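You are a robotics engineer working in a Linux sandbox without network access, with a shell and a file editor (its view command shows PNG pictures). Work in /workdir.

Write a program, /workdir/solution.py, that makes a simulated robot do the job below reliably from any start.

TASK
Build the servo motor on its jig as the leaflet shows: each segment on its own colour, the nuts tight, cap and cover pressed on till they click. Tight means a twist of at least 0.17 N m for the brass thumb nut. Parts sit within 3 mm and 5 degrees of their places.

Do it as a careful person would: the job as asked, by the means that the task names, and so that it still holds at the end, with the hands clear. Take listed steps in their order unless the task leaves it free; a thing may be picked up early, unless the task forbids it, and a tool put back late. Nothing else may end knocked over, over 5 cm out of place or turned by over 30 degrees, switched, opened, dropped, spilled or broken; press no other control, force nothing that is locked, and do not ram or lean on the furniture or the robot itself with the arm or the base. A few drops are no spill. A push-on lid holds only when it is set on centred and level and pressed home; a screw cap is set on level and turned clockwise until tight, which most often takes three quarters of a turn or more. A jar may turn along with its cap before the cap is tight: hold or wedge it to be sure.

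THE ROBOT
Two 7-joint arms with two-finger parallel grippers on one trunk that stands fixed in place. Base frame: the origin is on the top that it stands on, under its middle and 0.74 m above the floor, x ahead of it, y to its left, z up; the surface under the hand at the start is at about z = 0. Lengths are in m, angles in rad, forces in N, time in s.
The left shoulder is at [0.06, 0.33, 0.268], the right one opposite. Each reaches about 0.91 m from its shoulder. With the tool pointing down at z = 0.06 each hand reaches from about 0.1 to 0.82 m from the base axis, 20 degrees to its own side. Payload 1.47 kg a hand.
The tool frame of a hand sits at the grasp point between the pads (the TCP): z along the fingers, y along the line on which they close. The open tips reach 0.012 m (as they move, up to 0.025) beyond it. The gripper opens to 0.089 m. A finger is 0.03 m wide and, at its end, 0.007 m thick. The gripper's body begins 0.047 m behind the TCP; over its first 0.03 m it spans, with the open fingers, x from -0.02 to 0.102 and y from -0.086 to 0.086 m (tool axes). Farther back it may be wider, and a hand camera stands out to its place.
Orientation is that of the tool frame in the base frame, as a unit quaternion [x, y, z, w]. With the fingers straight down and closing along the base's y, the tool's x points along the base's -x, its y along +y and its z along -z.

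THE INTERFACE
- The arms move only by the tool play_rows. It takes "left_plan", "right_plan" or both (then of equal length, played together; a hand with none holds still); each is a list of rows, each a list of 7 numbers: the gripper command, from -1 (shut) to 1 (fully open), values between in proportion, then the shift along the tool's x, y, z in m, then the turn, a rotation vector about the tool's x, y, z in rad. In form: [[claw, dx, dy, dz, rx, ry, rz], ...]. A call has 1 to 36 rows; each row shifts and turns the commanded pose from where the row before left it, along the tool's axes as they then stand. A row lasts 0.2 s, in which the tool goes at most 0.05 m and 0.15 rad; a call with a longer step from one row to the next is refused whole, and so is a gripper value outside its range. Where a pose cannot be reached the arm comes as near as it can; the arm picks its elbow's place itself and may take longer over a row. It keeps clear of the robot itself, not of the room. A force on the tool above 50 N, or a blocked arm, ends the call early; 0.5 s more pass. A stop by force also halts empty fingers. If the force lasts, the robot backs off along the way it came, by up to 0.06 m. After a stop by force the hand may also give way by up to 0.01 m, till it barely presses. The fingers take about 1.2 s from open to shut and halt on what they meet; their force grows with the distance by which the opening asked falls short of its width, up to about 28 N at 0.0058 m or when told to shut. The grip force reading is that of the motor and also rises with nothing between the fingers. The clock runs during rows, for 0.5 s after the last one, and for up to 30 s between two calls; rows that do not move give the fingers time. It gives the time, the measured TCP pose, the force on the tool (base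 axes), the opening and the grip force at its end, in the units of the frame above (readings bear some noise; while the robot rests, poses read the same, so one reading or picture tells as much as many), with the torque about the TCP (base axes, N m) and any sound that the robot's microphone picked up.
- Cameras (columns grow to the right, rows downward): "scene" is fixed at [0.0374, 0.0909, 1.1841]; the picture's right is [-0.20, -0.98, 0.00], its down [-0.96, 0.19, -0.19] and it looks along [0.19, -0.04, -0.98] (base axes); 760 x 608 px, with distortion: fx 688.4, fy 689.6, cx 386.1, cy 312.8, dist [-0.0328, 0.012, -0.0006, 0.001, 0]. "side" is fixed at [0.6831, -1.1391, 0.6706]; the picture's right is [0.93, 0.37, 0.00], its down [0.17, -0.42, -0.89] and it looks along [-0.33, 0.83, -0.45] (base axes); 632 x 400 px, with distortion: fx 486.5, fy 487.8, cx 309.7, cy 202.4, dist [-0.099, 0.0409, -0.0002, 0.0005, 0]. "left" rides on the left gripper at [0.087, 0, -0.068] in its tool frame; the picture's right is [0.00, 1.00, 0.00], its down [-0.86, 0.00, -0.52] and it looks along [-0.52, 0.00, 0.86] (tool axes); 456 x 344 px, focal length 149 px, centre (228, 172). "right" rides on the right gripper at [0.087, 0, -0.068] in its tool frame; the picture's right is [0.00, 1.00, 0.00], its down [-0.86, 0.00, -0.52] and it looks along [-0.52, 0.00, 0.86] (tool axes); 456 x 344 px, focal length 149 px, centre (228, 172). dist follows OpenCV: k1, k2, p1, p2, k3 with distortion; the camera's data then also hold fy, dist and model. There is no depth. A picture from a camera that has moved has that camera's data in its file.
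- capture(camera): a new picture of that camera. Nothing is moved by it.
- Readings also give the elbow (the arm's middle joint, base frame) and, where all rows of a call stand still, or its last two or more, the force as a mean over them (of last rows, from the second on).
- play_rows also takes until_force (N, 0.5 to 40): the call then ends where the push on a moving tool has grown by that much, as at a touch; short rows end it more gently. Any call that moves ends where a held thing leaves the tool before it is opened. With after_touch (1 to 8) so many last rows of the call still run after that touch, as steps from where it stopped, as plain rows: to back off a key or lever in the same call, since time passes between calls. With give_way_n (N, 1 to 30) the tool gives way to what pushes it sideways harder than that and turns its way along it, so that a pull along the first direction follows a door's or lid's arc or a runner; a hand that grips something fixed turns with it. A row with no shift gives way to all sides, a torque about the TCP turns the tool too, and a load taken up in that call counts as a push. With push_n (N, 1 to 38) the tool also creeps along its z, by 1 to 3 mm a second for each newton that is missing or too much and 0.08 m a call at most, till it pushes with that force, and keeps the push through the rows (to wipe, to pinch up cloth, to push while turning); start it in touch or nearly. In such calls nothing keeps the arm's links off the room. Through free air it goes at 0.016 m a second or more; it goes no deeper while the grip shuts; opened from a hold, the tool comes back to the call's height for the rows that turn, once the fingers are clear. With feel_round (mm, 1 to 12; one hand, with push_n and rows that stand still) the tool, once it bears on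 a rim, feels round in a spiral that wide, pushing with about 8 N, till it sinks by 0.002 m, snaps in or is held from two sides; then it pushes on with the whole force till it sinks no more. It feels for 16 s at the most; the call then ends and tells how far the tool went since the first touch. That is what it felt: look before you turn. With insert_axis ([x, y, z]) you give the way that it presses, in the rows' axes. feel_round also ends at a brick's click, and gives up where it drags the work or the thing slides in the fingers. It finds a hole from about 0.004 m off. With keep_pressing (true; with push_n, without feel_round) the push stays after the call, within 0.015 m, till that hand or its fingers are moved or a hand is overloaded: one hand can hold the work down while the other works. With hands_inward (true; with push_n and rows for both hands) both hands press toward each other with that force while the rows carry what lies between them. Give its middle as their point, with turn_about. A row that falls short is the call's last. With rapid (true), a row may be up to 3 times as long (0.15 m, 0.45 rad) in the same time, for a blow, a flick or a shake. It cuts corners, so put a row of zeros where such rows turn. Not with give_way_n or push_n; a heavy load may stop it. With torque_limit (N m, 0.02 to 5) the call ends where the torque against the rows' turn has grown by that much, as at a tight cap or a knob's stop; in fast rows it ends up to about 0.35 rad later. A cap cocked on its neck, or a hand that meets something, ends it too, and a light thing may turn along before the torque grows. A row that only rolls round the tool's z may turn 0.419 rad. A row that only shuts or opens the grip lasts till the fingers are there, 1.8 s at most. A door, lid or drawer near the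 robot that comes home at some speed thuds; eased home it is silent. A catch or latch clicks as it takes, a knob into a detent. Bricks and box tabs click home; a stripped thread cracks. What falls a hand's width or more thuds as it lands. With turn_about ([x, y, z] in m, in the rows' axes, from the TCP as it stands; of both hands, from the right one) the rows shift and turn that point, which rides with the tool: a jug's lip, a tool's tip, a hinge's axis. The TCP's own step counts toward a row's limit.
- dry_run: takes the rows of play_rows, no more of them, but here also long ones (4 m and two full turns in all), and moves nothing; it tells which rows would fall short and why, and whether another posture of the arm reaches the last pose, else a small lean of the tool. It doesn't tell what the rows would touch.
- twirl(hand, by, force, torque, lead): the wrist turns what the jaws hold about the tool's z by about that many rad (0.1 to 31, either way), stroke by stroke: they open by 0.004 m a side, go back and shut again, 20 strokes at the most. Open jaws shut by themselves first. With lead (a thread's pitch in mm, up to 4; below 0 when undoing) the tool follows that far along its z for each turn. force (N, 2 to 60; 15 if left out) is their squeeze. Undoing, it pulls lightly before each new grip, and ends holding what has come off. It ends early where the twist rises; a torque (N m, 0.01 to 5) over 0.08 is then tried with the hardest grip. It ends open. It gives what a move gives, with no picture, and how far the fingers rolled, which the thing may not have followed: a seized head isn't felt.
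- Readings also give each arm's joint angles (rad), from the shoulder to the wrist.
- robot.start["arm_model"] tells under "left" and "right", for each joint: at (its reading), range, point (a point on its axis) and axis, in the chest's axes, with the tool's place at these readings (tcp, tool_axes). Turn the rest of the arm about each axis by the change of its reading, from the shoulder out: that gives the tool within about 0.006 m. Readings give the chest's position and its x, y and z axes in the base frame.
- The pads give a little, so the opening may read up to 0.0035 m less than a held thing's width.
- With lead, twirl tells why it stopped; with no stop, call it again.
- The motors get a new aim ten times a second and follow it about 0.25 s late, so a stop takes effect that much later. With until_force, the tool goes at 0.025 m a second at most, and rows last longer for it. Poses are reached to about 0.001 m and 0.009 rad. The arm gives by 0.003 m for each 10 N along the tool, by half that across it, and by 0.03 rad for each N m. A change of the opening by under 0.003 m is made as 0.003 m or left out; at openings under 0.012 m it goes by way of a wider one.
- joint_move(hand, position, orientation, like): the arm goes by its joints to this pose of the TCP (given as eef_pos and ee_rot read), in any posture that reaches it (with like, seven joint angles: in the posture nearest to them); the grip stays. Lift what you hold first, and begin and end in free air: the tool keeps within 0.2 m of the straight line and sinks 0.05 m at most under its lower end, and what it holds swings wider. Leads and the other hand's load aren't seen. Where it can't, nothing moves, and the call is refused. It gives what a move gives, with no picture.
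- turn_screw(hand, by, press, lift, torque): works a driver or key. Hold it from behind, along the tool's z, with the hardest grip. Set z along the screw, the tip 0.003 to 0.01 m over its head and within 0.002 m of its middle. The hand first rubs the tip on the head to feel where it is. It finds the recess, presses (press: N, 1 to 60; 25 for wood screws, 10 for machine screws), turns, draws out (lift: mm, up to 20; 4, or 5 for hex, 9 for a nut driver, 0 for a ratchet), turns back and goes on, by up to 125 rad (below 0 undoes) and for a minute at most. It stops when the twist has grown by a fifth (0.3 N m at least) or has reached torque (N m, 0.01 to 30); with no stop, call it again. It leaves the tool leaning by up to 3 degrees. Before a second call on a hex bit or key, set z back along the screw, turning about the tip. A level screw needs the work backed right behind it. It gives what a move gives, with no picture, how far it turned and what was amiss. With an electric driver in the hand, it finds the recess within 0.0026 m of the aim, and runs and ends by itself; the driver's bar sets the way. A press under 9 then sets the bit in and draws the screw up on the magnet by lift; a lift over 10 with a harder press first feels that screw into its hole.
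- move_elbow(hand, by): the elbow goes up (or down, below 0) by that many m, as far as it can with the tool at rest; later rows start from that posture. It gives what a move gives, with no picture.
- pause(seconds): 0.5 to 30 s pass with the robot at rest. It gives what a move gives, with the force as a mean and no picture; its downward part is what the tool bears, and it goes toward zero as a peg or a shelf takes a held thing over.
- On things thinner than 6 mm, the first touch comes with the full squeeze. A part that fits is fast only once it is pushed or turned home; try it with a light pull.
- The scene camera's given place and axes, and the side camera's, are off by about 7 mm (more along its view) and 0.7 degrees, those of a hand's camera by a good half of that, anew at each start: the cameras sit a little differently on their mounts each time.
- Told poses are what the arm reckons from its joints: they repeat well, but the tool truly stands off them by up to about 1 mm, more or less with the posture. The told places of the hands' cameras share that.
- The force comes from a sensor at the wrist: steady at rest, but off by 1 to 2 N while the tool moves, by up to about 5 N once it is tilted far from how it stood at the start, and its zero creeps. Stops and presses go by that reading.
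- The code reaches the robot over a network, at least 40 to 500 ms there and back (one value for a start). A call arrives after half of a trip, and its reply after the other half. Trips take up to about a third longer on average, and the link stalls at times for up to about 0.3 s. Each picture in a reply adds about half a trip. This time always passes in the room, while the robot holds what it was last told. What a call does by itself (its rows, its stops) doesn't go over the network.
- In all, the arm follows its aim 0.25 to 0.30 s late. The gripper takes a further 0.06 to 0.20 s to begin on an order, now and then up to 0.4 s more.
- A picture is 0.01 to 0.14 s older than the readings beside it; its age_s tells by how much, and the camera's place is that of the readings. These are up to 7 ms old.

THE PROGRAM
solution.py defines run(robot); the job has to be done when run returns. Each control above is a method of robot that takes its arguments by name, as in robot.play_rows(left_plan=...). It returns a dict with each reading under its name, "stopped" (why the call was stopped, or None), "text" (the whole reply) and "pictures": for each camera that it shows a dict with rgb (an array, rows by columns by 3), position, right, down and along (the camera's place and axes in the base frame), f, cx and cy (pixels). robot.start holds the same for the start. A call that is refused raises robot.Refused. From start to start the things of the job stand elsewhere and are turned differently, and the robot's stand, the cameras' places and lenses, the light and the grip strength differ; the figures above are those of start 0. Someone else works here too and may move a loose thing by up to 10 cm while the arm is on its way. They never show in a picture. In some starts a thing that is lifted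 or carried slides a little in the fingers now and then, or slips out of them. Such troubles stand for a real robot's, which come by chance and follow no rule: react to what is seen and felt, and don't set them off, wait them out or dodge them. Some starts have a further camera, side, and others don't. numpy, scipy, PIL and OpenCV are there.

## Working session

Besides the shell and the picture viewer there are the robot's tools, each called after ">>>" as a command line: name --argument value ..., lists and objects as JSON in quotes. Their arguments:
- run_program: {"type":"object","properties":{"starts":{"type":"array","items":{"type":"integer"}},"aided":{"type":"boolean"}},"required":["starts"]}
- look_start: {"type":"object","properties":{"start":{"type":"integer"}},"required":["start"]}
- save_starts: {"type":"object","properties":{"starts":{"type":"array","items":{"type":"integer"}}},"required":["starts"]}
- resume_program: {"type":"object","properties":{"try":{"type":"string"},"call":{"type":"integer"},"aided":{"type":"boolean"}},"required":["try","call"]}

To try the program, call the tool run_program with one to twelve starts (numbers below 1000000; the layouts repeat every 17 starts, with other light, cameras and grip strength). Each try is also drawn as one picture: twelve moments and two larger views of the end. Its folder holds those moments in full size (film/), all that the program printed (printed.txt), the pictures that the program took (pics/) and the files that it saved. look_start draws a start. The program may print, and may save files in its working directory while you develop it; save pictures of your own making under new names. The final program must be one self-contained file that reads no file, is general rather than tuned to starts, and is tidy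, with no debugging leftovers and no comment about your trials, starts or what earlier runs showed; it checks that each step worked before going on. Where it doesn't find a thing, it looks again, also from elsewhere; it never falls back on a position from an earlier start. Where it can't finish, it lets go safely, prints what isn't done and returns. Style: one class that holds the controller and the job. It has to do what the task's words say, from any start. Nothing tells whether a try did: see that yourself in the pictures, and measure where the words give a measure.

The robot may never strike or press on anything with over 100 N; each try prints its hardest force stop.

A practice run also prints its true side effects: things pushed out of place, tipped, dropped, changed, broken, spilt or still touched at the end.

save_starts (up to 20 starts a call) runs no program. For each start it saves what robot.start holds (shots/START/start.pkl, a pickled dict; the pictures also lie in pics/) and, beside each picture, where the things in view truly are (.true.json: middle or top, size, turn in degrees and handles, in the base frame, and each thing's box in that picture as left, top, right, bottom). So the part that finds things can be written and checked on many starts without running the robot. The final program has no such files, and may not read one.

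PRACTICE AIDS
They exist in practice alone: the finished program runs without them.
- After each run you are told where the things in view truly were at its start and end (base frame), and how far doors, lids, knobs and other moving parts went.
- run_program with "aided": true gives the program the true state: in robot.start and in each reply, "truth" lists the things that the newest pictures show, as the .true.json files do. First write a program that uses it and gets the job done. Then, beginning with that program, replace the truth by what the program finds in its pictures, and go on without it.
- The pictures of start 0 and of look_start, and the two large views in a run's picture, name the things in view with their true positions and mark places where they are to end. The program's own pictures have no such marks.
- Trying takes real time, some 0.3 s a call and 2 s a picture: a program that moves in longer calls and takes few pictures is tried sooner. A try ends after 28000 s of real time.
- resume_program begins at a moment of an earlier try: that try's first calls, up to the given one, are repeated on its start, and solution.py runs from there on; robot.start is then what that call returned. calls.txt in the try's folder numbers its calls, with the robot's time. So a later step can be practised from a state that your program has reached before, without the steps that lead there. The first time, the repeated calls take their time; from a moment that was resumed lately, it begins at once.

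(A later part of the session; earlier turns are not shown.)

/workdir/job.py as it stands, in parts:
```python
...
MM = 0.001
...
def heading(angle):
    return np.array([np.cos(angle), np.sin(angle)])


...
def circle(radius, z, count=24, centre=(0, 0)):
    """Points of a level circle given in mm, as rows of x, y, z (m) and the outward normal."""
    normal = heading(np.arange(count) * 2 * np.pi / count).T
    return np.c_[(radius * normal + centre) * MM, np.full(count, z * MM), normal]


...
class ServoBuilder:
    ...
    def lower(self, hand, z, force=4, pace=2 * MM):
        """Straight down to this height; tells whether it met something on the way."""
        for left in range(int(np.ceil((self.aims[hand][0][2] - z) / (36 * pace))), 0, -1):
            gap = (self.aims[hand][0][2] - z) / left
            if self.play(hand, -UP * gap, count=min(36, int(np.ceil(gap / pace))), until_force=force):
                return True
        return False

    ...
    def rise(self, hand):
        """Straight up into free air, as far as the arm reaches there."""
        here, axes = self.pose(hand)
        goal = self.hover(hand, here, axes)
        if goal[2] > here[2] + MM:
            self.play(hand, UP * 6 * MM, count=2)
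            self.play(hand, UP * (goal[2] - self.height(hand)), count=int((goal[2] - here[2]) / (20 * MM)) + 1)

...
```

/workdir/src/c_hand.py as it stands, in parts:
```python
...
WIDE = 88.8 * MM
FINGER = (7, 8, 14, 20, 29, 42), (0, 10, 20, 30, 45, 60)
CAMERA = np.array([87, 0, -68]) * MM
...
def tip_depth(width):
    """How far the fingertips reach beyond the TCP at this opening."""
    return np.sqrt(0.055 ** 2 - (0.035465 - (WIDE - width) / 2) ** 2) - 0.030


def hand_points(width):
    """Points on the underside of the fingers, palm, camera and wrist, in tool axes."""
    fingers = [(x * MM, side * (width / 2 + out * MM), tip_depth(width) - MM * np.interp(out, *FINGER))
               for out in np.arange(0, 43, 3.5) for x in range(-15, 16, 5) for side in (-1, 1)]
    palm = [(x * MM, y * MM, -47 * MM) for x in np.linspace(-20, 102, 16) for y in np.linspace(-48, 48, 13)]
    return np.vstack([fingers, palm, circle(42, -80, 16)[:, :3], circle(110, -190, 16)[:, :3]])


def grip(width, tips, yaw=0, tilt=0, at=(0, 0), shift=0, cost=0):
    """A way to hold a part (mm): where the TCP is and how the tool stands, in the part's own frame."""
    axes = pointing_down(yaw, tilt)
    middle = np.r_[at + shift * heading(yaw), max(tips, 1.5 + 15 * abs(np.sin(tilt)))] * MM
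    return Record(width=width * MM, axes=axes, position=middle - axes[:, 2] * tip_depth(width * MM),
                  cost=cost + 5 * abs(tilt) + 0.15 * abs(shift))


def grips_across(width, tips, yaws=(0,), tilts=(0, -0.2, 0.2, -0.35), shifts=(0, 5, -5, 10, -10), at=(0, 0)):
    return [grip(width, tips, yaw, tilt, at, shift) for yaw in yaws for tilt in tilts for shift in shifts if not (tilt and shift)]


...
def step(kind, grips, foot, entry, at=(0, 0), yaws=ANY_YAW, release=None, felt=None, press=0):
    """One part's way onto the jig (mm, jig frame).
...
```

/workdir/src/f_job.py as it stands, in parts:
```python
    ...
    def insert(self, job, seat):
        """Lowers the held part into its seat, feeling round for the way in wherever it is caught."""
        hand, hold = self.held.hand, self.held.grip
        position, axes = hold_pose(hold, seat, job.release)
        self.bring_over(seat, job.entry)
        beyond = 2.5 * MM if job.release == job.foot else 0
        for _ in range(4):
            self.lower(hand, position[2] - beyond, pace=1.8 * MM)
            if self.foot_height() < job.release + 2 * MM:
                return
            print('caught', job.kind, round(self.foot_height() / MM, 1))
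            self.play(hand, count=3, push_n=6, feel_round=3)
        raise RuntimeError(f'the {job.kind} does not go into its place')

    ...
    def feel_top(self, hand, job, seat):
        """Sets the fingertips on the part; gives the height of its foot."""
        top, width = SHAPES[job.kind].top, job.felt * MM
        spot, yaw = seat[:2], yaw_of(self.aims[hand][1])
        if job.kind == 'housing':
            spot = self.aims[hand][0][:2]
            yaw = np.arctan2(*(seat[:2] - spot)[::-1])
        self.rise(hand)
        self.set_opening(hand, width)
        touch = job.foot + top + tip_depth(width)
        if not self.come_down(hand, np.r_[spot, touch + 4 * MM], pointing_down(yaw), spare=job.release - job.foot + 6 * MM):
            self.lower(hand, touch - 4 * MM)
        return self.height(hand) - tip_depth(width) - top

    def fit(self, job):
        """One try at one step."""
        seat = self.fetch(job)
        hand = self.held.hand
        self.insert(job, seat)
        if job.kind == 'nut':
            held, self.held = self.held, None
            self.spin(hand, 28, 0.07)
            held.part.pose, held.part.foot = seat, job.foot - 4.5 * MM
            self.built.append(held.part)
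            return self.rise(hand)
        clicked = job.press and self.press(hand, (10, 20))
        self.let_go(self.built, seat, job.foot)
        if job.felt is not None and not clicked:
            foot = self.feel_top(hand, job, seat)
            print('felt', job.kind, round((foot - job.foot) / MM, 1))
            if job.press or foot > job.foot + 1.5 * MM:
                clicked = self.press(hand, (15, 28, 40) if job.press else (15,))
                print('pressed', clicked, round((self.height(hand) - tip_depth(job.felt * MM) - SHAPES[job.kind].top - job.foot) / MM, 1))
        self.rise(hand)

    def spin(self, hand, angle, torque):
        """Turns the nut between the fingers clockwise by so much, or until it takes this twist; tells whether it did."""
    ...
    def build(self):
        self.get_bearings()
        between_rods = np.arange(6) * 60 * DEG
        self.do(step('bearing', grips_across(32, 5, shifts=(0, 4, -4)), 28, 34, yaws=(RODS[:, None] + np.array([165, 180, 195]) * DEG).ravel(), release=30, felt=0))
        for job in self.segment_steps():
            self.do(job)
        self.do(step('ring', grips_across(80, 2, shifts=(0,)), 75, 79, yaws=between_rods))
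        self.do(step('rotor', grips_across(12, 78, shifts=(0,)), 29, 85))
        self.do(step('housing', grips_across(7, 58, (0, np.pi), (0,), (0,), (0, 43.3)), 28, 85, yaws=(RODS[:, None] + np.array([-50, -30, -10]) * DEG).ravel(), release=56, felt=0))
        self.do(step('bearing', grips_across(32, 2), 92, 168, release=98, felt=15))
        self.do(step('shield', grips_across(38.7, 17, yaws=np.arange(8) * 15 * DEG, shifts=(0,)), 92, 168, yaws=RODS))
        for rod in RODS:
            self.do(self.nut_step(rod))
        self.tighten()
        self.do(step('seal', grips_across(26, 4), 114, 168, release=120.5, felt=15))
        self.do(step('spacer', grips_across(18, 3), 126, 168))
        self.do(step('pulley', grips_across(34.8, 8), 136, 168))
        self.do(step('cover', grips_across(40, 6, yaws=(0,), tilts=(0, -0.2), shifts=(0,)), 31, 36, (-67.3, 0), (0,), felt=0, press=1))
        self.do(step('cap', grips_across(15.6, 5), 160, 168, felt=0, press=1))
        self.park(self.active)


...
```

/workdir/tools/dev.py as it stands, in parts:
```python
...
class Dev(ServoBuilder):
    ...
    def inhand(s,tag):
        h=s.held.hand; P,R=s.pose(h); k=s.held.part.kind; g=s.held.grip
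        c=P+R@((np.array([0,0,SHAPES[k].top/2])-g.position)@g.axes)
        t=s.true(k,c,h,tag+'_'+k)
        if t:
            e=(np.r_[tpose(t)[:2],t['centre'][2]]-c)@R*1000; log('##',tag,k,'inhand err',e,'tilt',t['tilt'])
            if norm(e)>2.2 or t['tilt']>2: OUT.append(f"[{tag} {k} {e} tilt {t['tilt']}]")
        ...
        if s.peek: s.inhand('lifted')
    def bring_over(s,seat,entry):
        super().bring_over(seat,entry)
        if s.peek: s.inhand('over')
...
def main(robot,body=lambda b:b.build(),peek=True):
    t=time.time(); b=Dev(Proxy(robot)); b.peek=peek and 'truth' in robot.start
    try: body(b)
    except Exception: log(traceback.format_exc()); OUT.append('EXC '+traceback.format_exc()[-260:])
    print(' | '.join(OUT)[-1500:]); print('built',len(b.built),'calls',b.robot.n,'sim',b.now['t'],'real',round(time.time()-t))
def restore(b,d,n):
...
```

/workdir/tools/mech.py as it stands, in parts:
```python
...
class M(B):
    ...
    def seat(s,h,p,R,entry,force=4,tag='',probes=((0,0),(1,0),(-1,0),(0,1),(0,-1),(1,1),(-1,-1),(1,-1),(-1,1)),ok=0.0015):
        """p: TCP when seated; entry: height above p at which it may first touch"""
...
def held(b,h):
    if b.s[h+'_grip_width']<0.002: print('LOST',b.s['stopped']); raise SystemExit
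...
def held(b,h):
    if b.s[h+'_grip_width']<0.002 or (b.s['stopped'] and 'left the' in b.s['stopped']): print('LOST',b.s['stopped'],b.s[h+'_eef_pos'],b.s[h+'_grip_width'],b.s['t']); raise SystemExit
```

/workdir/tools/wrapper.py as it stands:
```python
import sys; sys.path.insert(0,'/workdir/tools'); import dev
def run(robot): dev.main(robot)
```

View /workdir/runs/038_start0/hand.png

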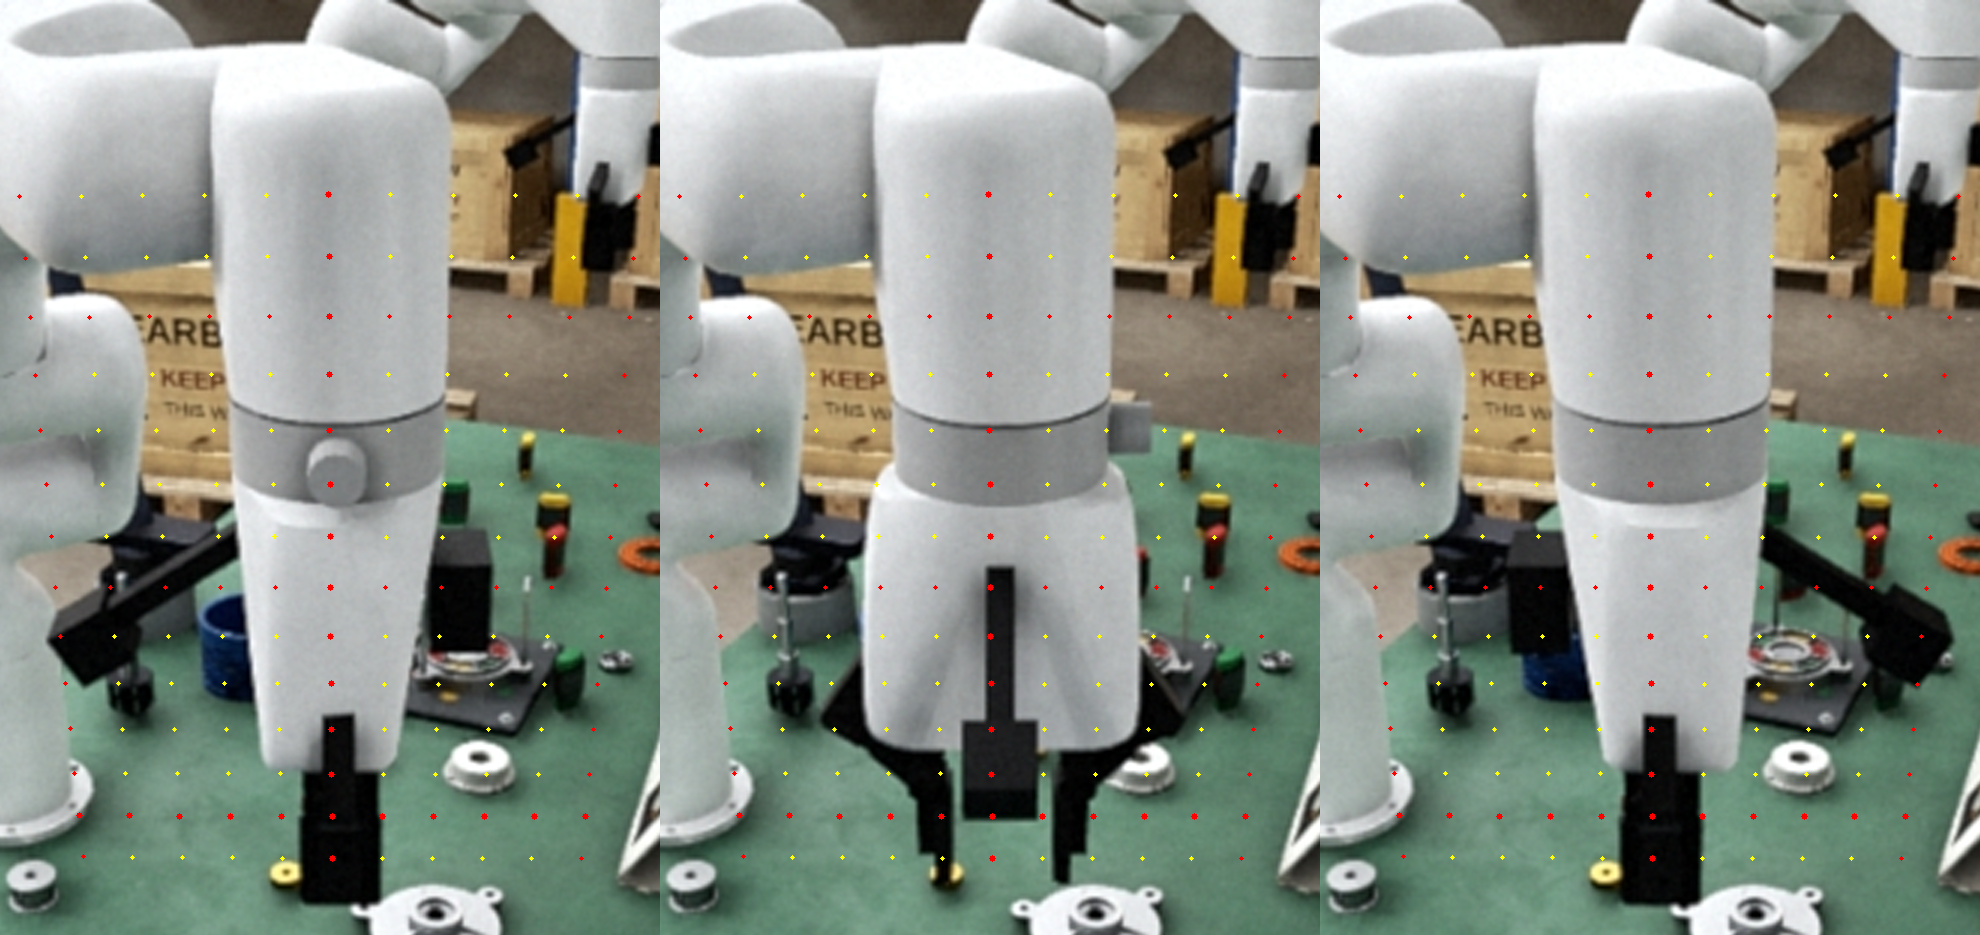

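```bash
cd /workdir
python3 - <<'E'
p='src/c_hand.py'; s=open(p).read()
old=s[s.index("def hand_points(width):"):s.index("def grip(width")]
new='''def patch(x0, x1, half_y, z0, z1):
    """Points on a strip of the hand's underside (mm, tool axes) that slopes from z0 at x0 to z1 at x1."""
    along = np.linspace((x0, z0), (x1, z1), int(abs(x1 - x0) / 7) + 2)
    return np.array([(x, y, z) for x, z in along for y in np.linspace(-half_y, half_y, int(half_y / 3.5) + 2)]) * MM


BODY = np.vstack([patch(-22, 22, 50, -47, -47), patch(-32, -32, 50, -90, -90), patch(32, 32, 50, -90, -90),
                  patch(73, 102, 15, -52, -52), patch(30, 73, 6, -105, -66), patch(-56, -30, 16, -79, -79),
                  circle(56, -150, 24)[:, :3], circle(110, -195, 24)[:, :3]])


def hand_points(width):
    """Points on the underside of the fingers and of the palm, camera, plug and wrist, in tool axes."""
    fingers = [(x * MM, side * (width / 2 + out * MM), tip_depth(width) - MM * np.interp(out, *FINGER))
               for out in np.arange(0, 47, 3.5) for x in range(-15, 16, 5) for side in (-1, 1) if out < 25 or abs(x) <= 10]
    return np.vstack([fingers, BODY])


'''
s=s.replace(old,new)
s=s.replace("FINGER = (7, 8, 14, 20, 29, 42), (0, 10, 20, 30, 45, 60)","FINGER = (7, 8, 14, 20, 29, 46), (0, 10, 13, 30, 45, 60)")
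open(p,'w').write(s)

p='src/f_job.py'; s=open(p).read()
s=s.replace("step('cover', grips_across(40, 6, yaws=(0,), tilts=(0, -0.2), shifts=(0,)), 31, 36,","step('cover', [grip(40, 5, tilt=-0.2), grip(40, 5, shift=-10)], 33.6, 36,")
s=s.replace('''            yaw = np.arctan2(*(seat[:2] - spot)[::-1])
''','''            yaw = np.arctan2(*(seat[:2] - spot)[::-1])
        if job.kind == 'cover':
            spot = spot - 11 * MM * heading(yaw)
''')
s=s.replace("        for _ in range(4):\n            self.lower(hand, position[2] - beyond","        for _ in range(5):\n            self.lower(hand, position[2] - beyond")
s=s.replace("push_n=6, feel_round=3)","push_n=6, feel_round=4)")
s=s.replace("self.spin(hand, 28, 0.07)","self.spin(hand, 32, 0.07)").replace("job.foot - 4.5 * MM","job.foot - 5.5 * MM")
open(p,'w').write(s)

p='tools/dev.py'; s=open(p).read()
s=s.replace("    def bring_over(s,seat,entry):","""    def rise(s,hand):
        if s.peek and s.held and not hasattr(s.held,'ref'): s.held.ref=1; s.inhand('grasp')
        super().rise(hand)
    def bring_over(s,seat,entry):""")
s=s.replace("    print(' | '.join(OUT)[-1500:])","    OUT[:]=[o for o in OUT if not o.startswith(('caught','felt'))]\n    print(' | '.join(OUT)[-1200:])")
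open(p,'w').write(s)
E
python3 tools/build.py; cp tools/wrapper.py solution.py; cat /tmp/t6.py | head -40; cp /tmp/t6.py tools/plancheck.py; cp /tmp/t3.py tools/recheck.py
```

```text
1135 lines
import sys; sys.path.insert(0,'/workdir/tools')
from off import *
import pickle
cal=pickle.load(open('/workdir/v/survey_cal.pkl','rb')); det={r[0]:r[1] for r in pickle.load(open('/workdir/v/det.pkl','rb'))}; HH=pickle.load(open('/workdir/v/H.pkl','rb'))
class Fake(ServoBuilder):
    def get_bearings(s): pass
    def tighten(s): pass
    def park(s,h): pass
    def do(s,job):
        t=time.time(); parts=s.candidates(job.kind); w=s.plan(parts,job); txt=''
        if not w or w.cost>7:
            r=s.plan_relay(parts,job); txt=f'{job.kind}: direct {w and round(w.cost,1)} relay {r and (r.hand,round(r.cost,1))}'
            p=(w or r or Record(part=parts[0])).part; txt+=f' at {p.pose*[1000,1000,57.3]} r={[round(norm(p.pose[:2]-a.shoulder[:2]),2) for a in s.arms.values()]} near={gaps_beside(s.obstacles(p),p.pose[:2]).min()*1000:.0f} room={s.room[tuple(cell_of(p.pose))][[0,3,6]]*1000}'
            if r and (not w or r.cost<w.cost): r.part.pose=r.seat; w=s.plan([r.part],job)
        if w and (w.cost>4 or txt): txt+=f' {job.kind} {w.hand[0]} {w.cost:.1f}/{w.grip.cost:.1f}'
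        if time.time()-t>3: txt+=f' ({time.time()-t:.0f}s)'
        if txt: print('   ',txt)
        if w: s.loose=[p for p in s.loose if p is not w.part]; w.part.pose=w.seat; w.part.foot=job.foot; s.built.append(w.part); s.active=w.hand
for lay in range(17):
    b=Fake(Record(start=pickle.load(open(f'/workdir/shots/{lay}/start.pkl','rb'))))
    b.jig={h:cal[lay][1] for h in SIDES}; b.colours=[c for c in COLOURS*2]
    b.loose=[Record(kind=t.kind,pose=t.pose,foot=0,lost=False,seen_by=None) for t in det[lay]]
    H=HH[lay]
    for block in b.obstacles()[6:]: H[gaps_beside(block[None], GRID)[..., 0] < 20 * MM] = 0
    b.map_room(H); t=time.time(); print('layout',lay); b.build()
    if lay==0:
        print(time.time()-t)
        for h in SIDES:
            p,R=b.polar_pose(h,.4,.5,.2); q=b.upright_posture(h,p,R); print(np.round(q,2).tolist(),(b.forward(h,q)[0]-p)*1000)
```

```bash
cd /workdir && time python3 tools/plancheck.py 2>&1 | cut -c1-200
```

```text
layout 0
    green segment: direct 18.8 relay ('left', np.float64(4.6)) at [441.5  -6.  330. ] r=[0.51, 0.5] near=26 room=[ 88.8 103.1 126.1] green segment l 0.2/0.0
    green segment: direct None relay ('left', np.float64(15.9)) at [209.  356.  108.2] r=[0.15, 0.7] near=83 room=[ 94.2 121.  144.7] green segment l 1.6/0.0
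2.59770131111145
[-0.5, -0.2, 0.0, 2.34, -0.0, 1.0, -0.0] [0. 0. 0.]
[-0.5, -0.2, 0.0, 2.34, 0.0, 1.0, 0.0] [-0. -0.  0.]
layout 1
layout 2
layout 3
     green segment r 4.5/0.0
    yellow segment: direct None relay ('right', np.float64(3.4)) at [138.  -98.  191.8] r=[0.44, 0.24] near=50 room=[148.1 148.1 148.1] yellow segment r 0.3/0.3
layout 4
layout 5
    yellow segment: direct 11.9 relay ('right', np.float64(3.8)) at [ 330.  -250.   123.2] r=[0.64, 0.28] near=22 room=[189.1 206.3 229.2] yellow segment r 0.3/0.3
layout 6
layout 7
    red segment: direct None relay ('right', np.float64(6.4)) at [ 198.  -250.   261.4] r=[0.6, 0.16] near=56 room=[ 99.3  99.3 102.6] red segment r 0.2/0.0
    cover: direct None relay ('right', np.float64(6.9)) at [ 96.5 -14.   64.9] r=[0.35, 0.32] near=43 room=[43.5 92.9 92.9] cover l 2.0/1.0
layout 8
    green segment: direct 27.2 relay ('right', np.float64(5.9)) at [441.5  45.5  17.2] r=[0.48, 0.54] near=23 room=[ 77.4 100.3 134.3] green segment l 0.2/0.0
    red segment: direct 8.5 relay ('left', np.float64(10.5)) at [517.5 320.5 296.8] r=[0.46, 0.8] near=85 room=[60.2 62.3 68.1] red segment l 8.5/0.3
layout 9
    green segment: direct None relay ('right', np.float64(5.0)) at [137.5  36.5  18.2] r=[0.3, 0.37] near=52 room=[ 88.2 103.1 106. ] green segment r 0.1/0.0
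    red segment: direct 8.6 relay ('left', np.float64(4.5)) at [121.5  97.5  90. ] r=[0.24, 0.43] near=101 room=[103.1 110.8 113.7] red segment r 0.2/0.0
layout 10
     green segment r 4.5/0.0
    green segment: direct 37.1 relay ('left', np.float64(3.6)) at [ 196.  -114.    -9.6] r=[0.46, 0.26] near=8 room=[188.8 221.4 228. ] green segment r 0.1/0.0
layout 11
    red segment: direct None relay ('left', np.float64(16.2)) at [594.5 239.5 273.2] r=[0.54, 0.78] near=140 room=[59.8 60.2 60.2] red segment l 0.1/0.0
    green segment: direct 12.4 relay ('left', np.float64(3.7)) at [447.   70.  246.4] r=[0.47, 0.56] near=48 room=[ 77.4  97.4 126.1] green segment l 0.4/0.3
    cover: direct None relay ('left', np.float64(7.3)) at [ 91.5 235.5  17.5] r=[0.1, 0.57] near=32 room=[39.7 40.1 40.1] cover r 1.2/1.0
layout 12
     green segment r 5.4/0.0
     green segment l 6.6/0.0
    nut: direct 11.5 relay ('right', np.float64(14.5)) at [ 430.5 -102.5    0. ] r=[0.57, 0.43] near=21 room=[ 77.4 100.3 126.1] nut r 11.5/1.0
layout 13
layout 14
    red segment: direct 12.6 relay ('right', np.float64(18.2)) at [ 93.5  16.5 168.2] r=[0.32, 0.35] near=40 room=[28.7 31.5 56.2] red segment r 12.6/0.3
layout 15
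    yellow segment: direct None relay ('left', np.float64(4.6)) at [243.5 402.  270. ] r=[0.2, 0.75] near=129 room=[143.5 226.3 258.9] yellow segment l 0.4/0.3
layout 16
    yellow segment: direct 12.4 relay ('left', np.float64(6.1)) at [578.  141.5 153.2] r=[0.55, 0.7] near=116 room=[49.9 49.9 49.9] yellow segment r 0.1/0.0
    yellow segment: direct None relay ('left', np.float64(7.8)) at [175.  347.5 113.6] r=[0.12, 0.69] near=48 room=[60.2 62.8 66.9] yellow segment l 0.1/0.0
real	0m45.512s
user	0m44.846s
sys	0m0.432s
```

>>> run_program --starts '[2,4,5,6]' --aided true

```text
start 2: the program ran to its end; ended at 801 s after 498 calls; force stops 0; side effects: sm nut is still touched; picture: runs/039_start2/film.png
truly, at the start (base frame, m): motor bearing middle [0.484, 0.38, 0.005], turned -80.0 degrees; motor bearing middle [0.327, 0.025, 0.005], turned 163.0 degrees; yellow stator segment middle [0.315, 0.113, 0.026], turned -75.0 degrees; green stator segment middle [0.434, 0.155, 0.026], turned 58.0 degrees; red stator segment middle [0.456, 0.043, 0.026], turned -122.0 degrees; yellow stator segment middle [0.385, 0.006, 0.026], turned 121.0 degrees; green stator segment middle [0.402, 0.329, 0.026], turned -2.0 degrees; red stator segment middle [0.157, 0.081, 0.026], turned 82.0 degrees; orange bus ring middle [0.615, 0.305, 0.005], turned 141.0 degrees; blue stator housing middle [0.397, -0.437, 0.034], turned 170.0 degrees; servo rotor middle [0.295, -0.313, 0.07], turned -175.0 degrees; front shield middle [0.436, -0.573, 0.014], turned 89.0 degrees; brown lip seal middle [0.305, -0.5, 0.005], turned -7.0 degrees; black shaft spacer middle [0.229, -0.229, 0.005], turned 91.0 degrees; toothed pulley middle [0.221, -0.381, 0.011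], turned -20.0 degrees; brass thumb nut middle [0.154, -0.161, 0.007], turned 178.0 degrees
truly, at the end (base frame, m): motor bearing middle [0.34, -0.1, 0.033], turned -95.0 degrees; motor bearing middle [0.34, -0.1, 0.097], turned 150.0 degrees; yellow stator segment middle [0.34, -0.131, 0.054], turned -90.0 degrees; green stator segment middle [0.367, -0.115, 0.054], turned -32.0 degrees; red stator segment middle [0.313, -0.115, 0.054], turned -148.0 degrees; yellow stator segment middle [0.34, -0.069, 0.054], turned 90.0 degrees; green stator segment middle [0.313, -0.084, 0.054], turned 148.0 degrees; red stator segment middle [0.367, -0.084, 0.054], turned 31.0 degrees; orange bus ring middle [0.34, -0.099, 0.084], turned 60.0 degrees; blue stator housing middle [0.34, -0.1, 0.062], turned -128.0 degrees; servo rotor middle [0.34, -0.1, 0.099], turned -126.0 degrees; front shield middle [0.336, -0.107, 0.106], turned 151.0 degrees; brown lip seal middle [0.305, -0.5, 0.005], turned -7.0 degrees; black shaft spacer middle [0.229, -0.229, 0.005], turned 91.0 degrees; toothed pulley middle [0.221, -0.381, 0.011], turned -20.0 degrees; brass thumb nut middle [0.154, -0.161, 0.007], turned 178.0 degrees
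ring: the ring slipped out of the fingers | ring: the ring is no longer where it was seen | ring: the ring is no longer where it was seen | [grasp ring [ 3.3 -0.  -9. ] tilt 167] | [lifted ring [ 3.  -0.4 -9.4] tilt 167] | [over ring [ 2.3  0.  -8.7] tilt 167] | [done ring [ 6.3 -4.7] dz 4 tilt 180] | nut: 32 is not a number from -31.4159 to 31.4159 | nut: the nut slipped out of the fingers | nut: 32 is not a number from -31.4159 to 31.4159 | nut: 32 is not a number from -31.4159 to 31.4159 | EXC ^^
  File "/workdir/job.py", line 1123, in build
    self.do(self.nut_step(rod))
    ~~~~~~~^^^^^^^^^^^^^^^^^^^^
  File "/workdir/job.py", line 1094, in do
    raise RuntimeError(f'the {job.kind} could not be fitted')
RuntimeError: the nut could not be fitted

built 12 calls 498 sim 801.5 real 644

start 4: the program ran to its end; ended at 801 s after 460 calls; force stops 0; side effects: sm nut is still touched; picture: runs/039_start4/film.png
truly, at the start (base frame, m): motor bearing middle [0.167, -0.233, 0.005], turned -167.0 degrees; motor bearing middle [0.298, -0.307, 0.005], turned -131.0 degrees; yellow stator segment middle [0.232, -0.075, 0.026], turned -77.0 degrees; green stator segment middle [0.367, -0.323, 0.026], turned 170.0 degrees; red stator segment middle [0.346, 0.259, 0.026], turned 37.0 degrees; yellow stator segment middle [0.266, 0.012, 0.026], turned 158.0 degrees; green stator segment middle [0.281, -0.137, 0.026], turned -7.0 degrees; red stator segment middle [0.288, 0.078, 0.026], turned -152.0 degrees; orange bus ring middle [0.114, 0.183, 0.005], turned 29.0 degrees; blue stator housing middle [0.666, -0.354, 0.034], turned -44.0 degrees; servo rotor middle [0.779, -0.413, 0.07], turned 80.0 degrees; front shield middle [0.687,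 -0.62, 0.014], turned -158.0 degrees; brown lip seal middle [0.594, -0.564, 0.005], turned 151.0 degrees; black shaft spacer middle [0.359, -0.447, 0.005], turned 10.0 degrees; toothed pulley middle [0.427, -0.559, 0.011], turned 103.0 degrees; brass thumb nut middle [0.511, -0.331, 0.007], turned -120.0 degrees
truly, at the end (base frame, m): motor bearing middle [0.418, -0.219, 0.097], turned 163.0 degrees; motor bearing middle [0.418, -0.219, 0.033], turned -99.0 degrees; yellow stator segment middle [0.439, -0.241, 0.054], turned -45.0 degrees; green stator segment middle [0.447, -0.211, 0.054], turned 14.0 degrees; red stator segment middle [0.426, -0.189, 0.054], turned 76.0 degrees; yellow stator segment middle [0.395, -0.197, 0.054], turned 137.0 degrees; green stator segment middle [0.336, -0.231, 0.021], turned 80.0 degrees; red stator segment middle [0.409, -0.249, 0.054], turned -105.0 degrees; orange bus ring middle [0.417, -0.219, 0.08], turned -90.0 degrees; blue stator housing middle [0.417, -0.219, 0.062], turned -67.0 degrees; servo rotor middle [0.418, -0.219, 0.099], turned -38.0 degrees; front shield middle [0.42, -0.227, 0.106], turned -164.0 degrees; brown lip seal middle [0.594, -0.564, 0.005], turned 151.0 degrees; black shaft spacer middle [0.359, -0.447, 0.005], turned 10.0 degrees; toothed pulley middle [0.427, -0.559, 0.011], turned 103.0 degrees; brass thumb nut middle [0.456, -0.181, 0.148], turned 48.0 degrees
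[done yellow segment [-0.6 -4.6] dz -2 tilt 14] | nut: the nut slipped out of the fingers | nut: 32 is not a number from -31.4159 to 31.4159 | nut: 32 is not a number from -31.4159 to 31.4159 | [grasp nut [ 0.2  0.1 -0. ] tilt 180] | [lifted nut [ 0.2 -0.3 -0. ] tilt 180] | [over nut [ 0.7 -0.4 -0.4] tilt 180] | nut: 32 is not a number from -31.4159 to 31.4159 | EXC ^^
  File "/workdir/job.py", line 1123, in build
    self.do(self.nut_step(rod))
    ~~~~~~~^^^^^^^^^^^^^^^^^^^^
  File "/workdir/job.py", line 1094, in do
    raise RuntimeError(f'the {job.kind} could not be fitted')
RuntimeError: the nut could not be fitted

built 12 calls 460 sim 800.9 real 701

start 5: the program ran to its end; ended at 804 s after 468 calls; force stops 0; side effects: sm nut is still touched; picture: runs/039_start5/film.png
truly, at the start (base frame, m): motor bearing middle [0.487, 0.329, 0.005], turned 20.0 degrees; motor bearing middle [0.228, 0.028, 0.005], turned -48.0 degrees; yellow stator segment middle [0.332, -0.252, 0.026], turned -64.0 degrees; green stator segment middle [0.161, -0.018, 0.026], turned -78.0 degrees; red stator segment middle [0.502, 0.123, 0.026], turned -104.0 degrees; yellow stator segment middle [0.23, 0.129, 0.026], turned 116.0 degrees; green stator segment middle [0.31, 0.288, 0.026], turned -77.0 degrees; red stator segment middle [0.351, -0.047, 0.026], turned -63.0 degrees; orange bus ring middle [0.544, 0.218, 0.005], turned 119.0 degrees; blue stator housing middle [0.424, -0.445, 0.034], turned 40.0 degrees; servo rotor middle [0.312, -0.403, 0.07], turned -32.0 degrees; front shield middle [0.46, -0.625, 0.014], turned 162.0 degrees; brown lip seal middle [0.103, -0.527, 0.005], turned -104.0 degrees; black shaft spacer middle [0.481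, -0.326, 0.005], turned 116.0 degrees; toothed pulley middle [0.291, -0.521, 0.011], turned 92.0 degrees; brass thumb nut middle [0.432, -0.204, 0.007], turned 39.0 degrees
truly, at the end (base frame, m): motor bearing middle [0.34, -0.15, 0.033], turned 6.0 degrees; motor bearing middle [0.34, -0.15, 0.097], turned -78.0 degrees; yellow stator segment middle [0.34, -0.119, 0.054], turned 92.0 degrees; red stator segment middle [0.313, -0.166, 0.054], turned -151.0 degrees; green stator segment middle [0.367, -0.165, 0.054], turned -31.0 degrees; red stator segment middle [0.367, -0.134, 0.054], turned 29.0 degrees; orange bus ring middle [0.34, -0.15, 0.08], turned 73.0 degrees; blue stator housing middle [0.34, -0.15, 0.062], turned 100.0 degrees; servo rotor middle [0.34, -0.15, 0.099], turned 14.0 degrees; front shield middle [0.348, -0.15, 0.106], turned -90.0 degrees; brown lip seal middle [0.103, -0.527, 0.005], turned -104.0 degrees; black shaft spacer middle [0.481, -0.326, 0.005], turned 116.0 degrees; toothed pulley middle [0.291, -0.521, 0.011], turned 92.0 degrees; brass thumb nut middle [0.333, 0.101, 0.007], turned 16.0 degrees; brass thumb nut middle [0.273, -0.75, 0.337], turned 98.0 degrees; brass thumb nut middle [0.237, -0.279, 0.007], turned -22.0 degrees
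bearing: the fingers did not close on the bearing | [put down yellow segment] | [over yellow segment [ 1.  -0.2  4. ] tilt 2] | nut: 32 is not a number from -31.4159 to 31.4159 | nut: 32 is not a number from -31.4159 to 31.4159 | nut: 32 is not a number from -31.4159 to 31.4159 | nut: the left arm was stopped: stopped (left hand): the held thing left the tool; the commanded pose is now the measured one | EXC ^^
  File "/workdir/job.py", line 1123, in build
    self.do(self.nut_step(rod))
    ~~~~~~~^^^^^^^^^^^^^^^^^^^^
  File "/workdir/job.py", line 1094, in do
    raise RuntimeError(f'the {job.kind} could not be fitted')
RuntimeError: the nut could not be fitted

built 12 calls 468 sim 803.5 real 639

start 6: the program ran to its end; ended at 197 s after 108 calls; force stops 0; side effects: none; picture: runs/039_start6/film.png
truly, at the start (base frame, m): motor bearing middle [0.175, 0.358, 0.005], turned 65.0 degrees; motor bearing middle [0.54, 0.484, 0.005], turned -171.0 degrees; yellow stator segment middle [0.34, 0.107, 0.026], turned 165.0 degrees; green stator segment middle [0.427, -0.118, 0.026], turned 59.0 degrees; red stator segment middle [0.229, 0.071, 0.026], turned -9.0 degrees; yellow stator segment middle [0.497, 0.397, 0.026], turned 88.0 degrees; green stator segment middle [0.306, 0.203, 0.026], turned 176.0 degrees; red stator segment middle [0.415, 0.168, 0.026], turned -73.0 degrees; orange bus ring middle [0.572, 0.276, 0.005], turned 96.0 degrees; blue stator housing middle [0.316, -0.242, 0.034], turned 76.0 degrees; servo rotor middle [0.166, -0.152, 0.07], turned -112.0 degrees; front shield middle [0.14, -0.477, 0.014], turned 134.0 degrees; brown lip seal middle [0.458, -0.286, 0.005], turned 68.0 degrees; black shaft spacer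 middle [0.226, -0.317, 0.005], turned 2.0 degrees; toothed pulley middle [0.396, -0.42, 0.011], turned 67.0 degrees; brass thumb nut middle [0.231, -0.031, 0.007], turned 134.0 degrees
truly, at the end (base frame, m): motor bearing middle [0.175, 0.358, 0.005], turned 65.0 degrees; motor bearing middle [0.431, -0.192, 0.016], turned -46.0 degrees; yellow stator segment middle [0.34, 0.107, 0.026], turned 165.0 degrees; green stator segment middle [0.428, -0.118, 0.026], turned 59.0 degrees; red stator segment middle [0.229, 0.071, 0.026], turned -9.0 degrees; yellow stator segment middle [0.497, 0.397, 0.026], turned 88.0 degrees; green stator segment middle [0.306, 0.203, 0.026], turned 176.0 degrees; red stator segment middle [0.415, 0.168, 0.026], turned -73.0 degrees; orange bus ring middle [0.572, 0.276, 0.005], turned 96.0 degrees; blue stator housing middle [0.316, -0.242, 0.034], turned 76.0 degrees; servo rotor middle [0.166, -0.152, 0.07], turned -112.0 degrees; front shield middle [0.14, -0.477, 0.014], turned 134.0 degrees; brown lip seal middle [0.458, -0.286, 0.005], turned 68.0 degrees; black shaft spacer middle [0.226, -0.317, 0.005], turned 2.0 degrees; toothed pulley middle [0.396, -0.42, 0.011], turned 67.0 degrees; brass thumb nut middle [0.231, -0.031, 0.007], turned 134.0 degrees
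bearing: the bearing slipped out of the fingers | bearing: the left hand did not get where it should: stopped in row 1 (left hand): the held thing left the tool; the commanded pose is now the measured one | bearing: the left hand did not get where it should: out of reach | bearing: the left hand did not get where it should: out of reach | EXC ^^^^^^^^^^^^^^^^^^^^^^^^^^^^^^^^^^^^^^^^^^^^^^^^^^^^^^^^^^^^^^^^^^^^^^^^^^^^^^^^^^^^^^^^^^^^^^^^^^^^^^^^^^^^
  File "/workdir/job.py", line 1094, in do
    raise RuntimeError(f'the {job.kind} could not be fitted')
RuntimeError: the bearing could not be fitted

built 0 calls 108 sim 197.0 real 182
```

```bash
cd /workdir
for s in 2 4 5 6; do echo "== $s"; grep -B3 -A3 "left the tool" runs/039_start$s/log.txt | grep -v "capture\|inhand" | sed 's/stopped (\(left\|right\) hand)//' | cut -c1-150; done
```

```text
== 2
244 t=383 play_ l [615.  305.3 280.4] y=-180 w=79.9 F=[0.0, -0.3, -0.3]   [315] 
245 t=385 joint l [ 338.8 -100.9  280.6] y=120 w=49.0 F=[0.1, -0.8, 0.4]  [1.0, 0.1, 0.0, 1.7, -0.0, 1.3, -0.0] [318] stopped: the held thing left the
246 t=387 pause r [ 273.1 -748.6  360.2] y=117 w=88.7 F=[-0.2, 0.2, 0.9]   [319] 
## ring: the ring slipped out of the fingers
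## ==== STEP ring call 246
--
447 t=734 play_ r [ 451.7 -339.9   30.7] y=165 w=23.5 F=[-0.9, -0.2, 1.4]   [590] 
449 t=735 play_ r [ 451.7 -339.6   35.9] y=165 w=23.5 F=[-0.4, 0.0, 1.3]   [592] 
450 t=736 play_ r [ 452.2 -339.8   55.1] y=165 w=0.0 F=[-0.6, -0.1, 1.3]   [593] row 2: the held thing left the tool
451 t=738 pause r [ 452.2 -339.8   54.9] y=165 w=0.0 F=[-0.7, -0.1, 1.4]   [594] 
## nut: the nut slipped out of the fingers
## ==== STEP nut call 451
== 4
389 t=705 play_ r [ 511.2 -330.9  165.4] y=-180 w=23.6 F=[0.7, 0.6, -1.0]   [623] 
390 t=707 joint r [ 455.8 -181.1  165.2] y=-155 w=0.0 F=[0.9, 0.7, -0.3]  [0.2, -0.1, 0.2, 2.3, 0.0, 0.9, -0.1] [624] stopped: the held thing left the
391 t=708 pause r [ 456.1 -181.5  165.2] y=-155 w=0.0 F=[0.8, 0.7, -0.4]   [625] 
## nut: the nut slipped out of the fingers
## ==== STEP nut call 391
== 5
466 t=800 play_ l [ 389.9 -148.8  164.8] y=159 w=23.9 F=[0.0, 0.0, -0.6]   [635] 
## ==== STEP nut call 466
467 t=802 play_ l [ 389.5 -148.4  339.5] y=159 w=23.9 F=[-0.2, 0.0, -0.6]   [637] 
468 t=804 joint l [529.5  90.6 367.3] y=-179 w=0.0 F=[6.9, 10.1, 1.7]  [0.5, 0.2, 0.0, 1.4, -0.0, 1.5, 0.5] [639] stopped: the held thing left the too
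## nut: the left arm was stopped: : the held thing left the tool; the commanded pose is now the measured one
Traceback (most recent call last):
  File "/workdir/tools/dev.py", line 95, in main
    try: body(b)
== 6
84 t=148 play_ l [539.5 485.6 286.9] y=-165 w=31.7 F=[0.0, 0.0, -0.7]   [147] 
85 t=150 joint l [525.6 182.  288.2] y=-180 w=31.7 F=[0.0, 0.1, -0.4]  [0.0, 0.0, 0.3, 1.8, -0.0, 1.3, 0.3] [149] 
86 t=153 joint l [340.5 -49.7 288.3] y=166 w=0.0 F=[0.0, 0.0, -0.2]  [0.4, -0.0, 0.6, 1.9, 0.0, 1.3, 0.7] [152] stopped: the held thing left the tool 
87 t=154 pause r [ 273.9 -748.7  359.7] y=117 w=88.9 F=[0.2, 0.0, -0.3]   [153] 
## bearing: the bearing slipped out of the fingers
## ==== STEP bearing call 87
88 t=155 play_ l [340.5 -49.6 288.2] y=166 w=0.0 F=[0.1, 0.3, -0.2]   [153] row 1: the held thing left the tool
## bearing: the left hand did not get where it should: stopped in row 1 (left hand): the held thing left the tool; the commanded pose is now the measu
## ==== STEP bearing call 88
89 t=156 play_ l [340.6 -49.3 360. ] y=166 w=0.0 F=[-0.1, 0.0, -0.2]   [154] 
90 t=159 joint l [529.2 366.7 360.4] y=-156 w=0.0 F=[0.0, 0.0, -0.2]  [-0.1, -0.0, 0.0, 1.7, -0.0, 1.5, 0.3] [155] 
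```

```bash
cd /workdir && for s in 2 4 5; do echo "== $s"; grep "##" runs/039_start$s/log.txt | python3 -c "
import sys,re
o=''
for l in sys.stdin:
    l=l[3:].strip()
    if 'STEP' in l: o+='\n'+l[10:].split(' call')[0]+':'
    elif l.startswith('inspect'): o+=' insp'+re.search(r'err (.*)',l)[1]
    elif l.startswith(('lifted','over')):
        e=[float(x) for x in re.search(r'\[(.*)\]',l)[1].split()]
        if max(map(abs,e))>1.6 or not l.endswith(('tilt 0','tilt 1')): o+=' '+l.split()[0]+str(e)+l.split('tilt')[1]
    elif l.startswith(('caught','felt','pressed')): o+=' '+l[0]+l.split()[-1]
    elif l.startswith('done'): o+=' done'+l[l.index('['):]
    elif ':' in l and 'jig' not in l: o+=' <'+l[:50]+'>'
print(o)"; done
```

```text
== 2

bearing: insp[ 0.5 -0.3]  0 f0.1 done[0.3 0.3] dz 0 tilt 0
yellow segment: insp[ 0.2 -0.4] 0.5 0 done[0.2 0.3] dz 0 tilt 0
green segment: insp[ 0.3 -0.3] 0.0 0 done[0.5 0.2] dz 0 tilt 0
red segment: insp[-0.4 -0.5] 0.3 0 done[ 0.6 -0.8] dz 0 tilt 0
yellow segment: insp[-0.1  0.5] 0.6 0 done[ 0.3 -0.7] dz 0 tilt 0
green segment: insp[0.6 0.9] 0.7 0 done[1.  0.3] dz 0 tilt 0
red segment: insp[-0.2 -0.2] 0.2 0 done[0.9 0.3] dz 0 tilt 0
ring: insp[0.6 0.5]  0 <ring: the ring slipped out of the fingers>
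ring: insp[3. 2.]  167 <ring: the ring is no longer where it was seen>
ring: insp[-0.5  5. ]  167 <ring: the ring is no longer where it was seen>
ring: insp[-2.7  2. ]  167 lifted[3.0, -0.4, -9.4] 167 over[2.3, 0.0, -8.7] 167 c77.9 done[ 6.3 -4.7] dz 4 tilt 180
rotor: insp[0.3 0.7]  0 c72.3 done[-0.1 -0.1] dz 0 tilt 0
housing: insp[0.2 0. ]  0 f0.1 done[-0.1 -0.1] dz 0 tilt 0
bearing: insp[-0.6  0.4]  0 f0.5 done[-0.1 -0.1] dz 0 tilt 0
shield: insp[0.6 0.1] -120.7 0 done[0.1 0.6] dz 0 tilt 0
nut: <nut: 32 is not a number from -31.4159 to 31.4159>
nut: <nut: the nut slipped out of the fingers>
nut: <nut: 32 is not a number from -31.4159 to 31.4159>
nut: <nut: 32 is not a number from -31.4159 to 31.4159>
== 4

bearing: insp[0.2 0.7]  0 f0.2 done[-0.3 -0. ] dz 0 tilt 0
green segment: insp[-0.   0.1] -0.1 0 done[-0.4  0.3] dz 0 tilt 0
red segment: insp[-0.4 -0.2] 0.5 0 done[-0.1 -0.1] dz 0 tilt 0
yellow segment: insp[0.  0.3] -0.3 0 done[0.  0.5] dz 0 tilt 0
green segment: insp[0.3 0.7] -1.4 0 c32.7 done[-0.2  0.6] dz 0 tilt 0
red segment: insp[ 0.5 -0.4] -0.1 0 done[-0.2 -0.9] dz 0 tilt 0
yellow segment: insp[0.2 1.1] -0.3 0 c33.7 c31.1 c33.7 done[-0.6 -4.6] dz -2 tilt 14
ring: insp[0.1 0.6]  0 done[-0. -1.] dz 0 tilt 0
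rotor: insp[ 0.3 -0.4]  0 done[-0.3 -1. ] dz 0 tilt 0
housing: insp[0.1 0. ]  0 c80.6 c66.8 c59.2 f0.0 done[ 0.7 -0. ] dz 0 tilt 0
bearing: insp[-0.3 -0.2]  0 f0.4 done[ 0.7 -0. ] dz 0 tilt 0
shield: insp[ 0.7 -0.8] 119.2 0 done[0.3 0.3] dz 0 tilt 0
nut: insp[ 0.7 -0. ]  0 <nut: the nut slipped out of the fingers>
nut: <nut: 32 is not a number from -31.4159 to 31.4159>
nut: <nut: 32 is not a number from -31.4159 to 31.4159>
nut: insp[0.  0.2]  180 lifted[0.2, -0.3, -0.0] 180 over[0.7, -0.4, -0.4] 180 <nut: 32 is not a number from -31.4159 to 31.4159>
== 5

bearing: insp[ 0.5 -1.5]  0 <bearing: the fingers did not close on the bearing>
bearing: insp[ 0.5 -1.2]  0 f-0.5 done[0.2 0.3] dz 0 tilt 0
yellow segment: insp[-1.  -0.1] -0.5 0 done[0.3 0.3] dz 0 tilt 0
green segment: insp[ 1.  -0.4] -0.0 0 c33.2 done[-0.5 -0.6] dz 0 tilt 0
red segment: insp[ 1.  -0.6] -0.2 0 lifted[0.1, -0.4, 0.0] 2 over[0.6, 0.2, -0.8] 2 c31.9 done[ 0.4 -0.6] dz 0 tilt 0
yellow segment: insp[-0.5  0.5] -0.2 0 over[1.0, -0.2, 4.0] 2 insp[-0.9 -0.8] -0.6 0 done[-0.   0.3] dz 0 tilt 0
green segment: insp[-0.5 -0.2] -0.6 0 done[-0.2 -0.9] dz 0 tilt 0
red segment: insp[ 0.1 -1.1] 0.1 0 done[1.  0.1] dz 0 tilt 0
ring: insp[ 0.3 -1.5]  0 done[0.2 0.3] dz 0 tilt 0
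rotor: insp[0.2 0.1]  0 done[0.3 0.1] dz 0 tilt 0
housing: insp[0.6 0. ]  0 f-0.2 done[0.3 0.1] dz 0 tilt 0
bearing: insp[-0.3 -0.3]  0 f0.1 done[-0.7  0.1] dz 0 tilt 0
shield: insp[-0.4 -0. ] 120.1 0 done[-0.4  0.1] dz 0 tilt 0
nut: <nut: 32 is not a number from -31.4159 to 31.4159>
nut: c115.3 <nut: 32 is not a number from -31.4159 to 31.4159>
nut: insp[ 0.3 -0.8]  0 <nut: 32 is not a number from -31.4159 to 31.4159>
nut: <nut: the left arm was stopped: stopped (left hand)>
```

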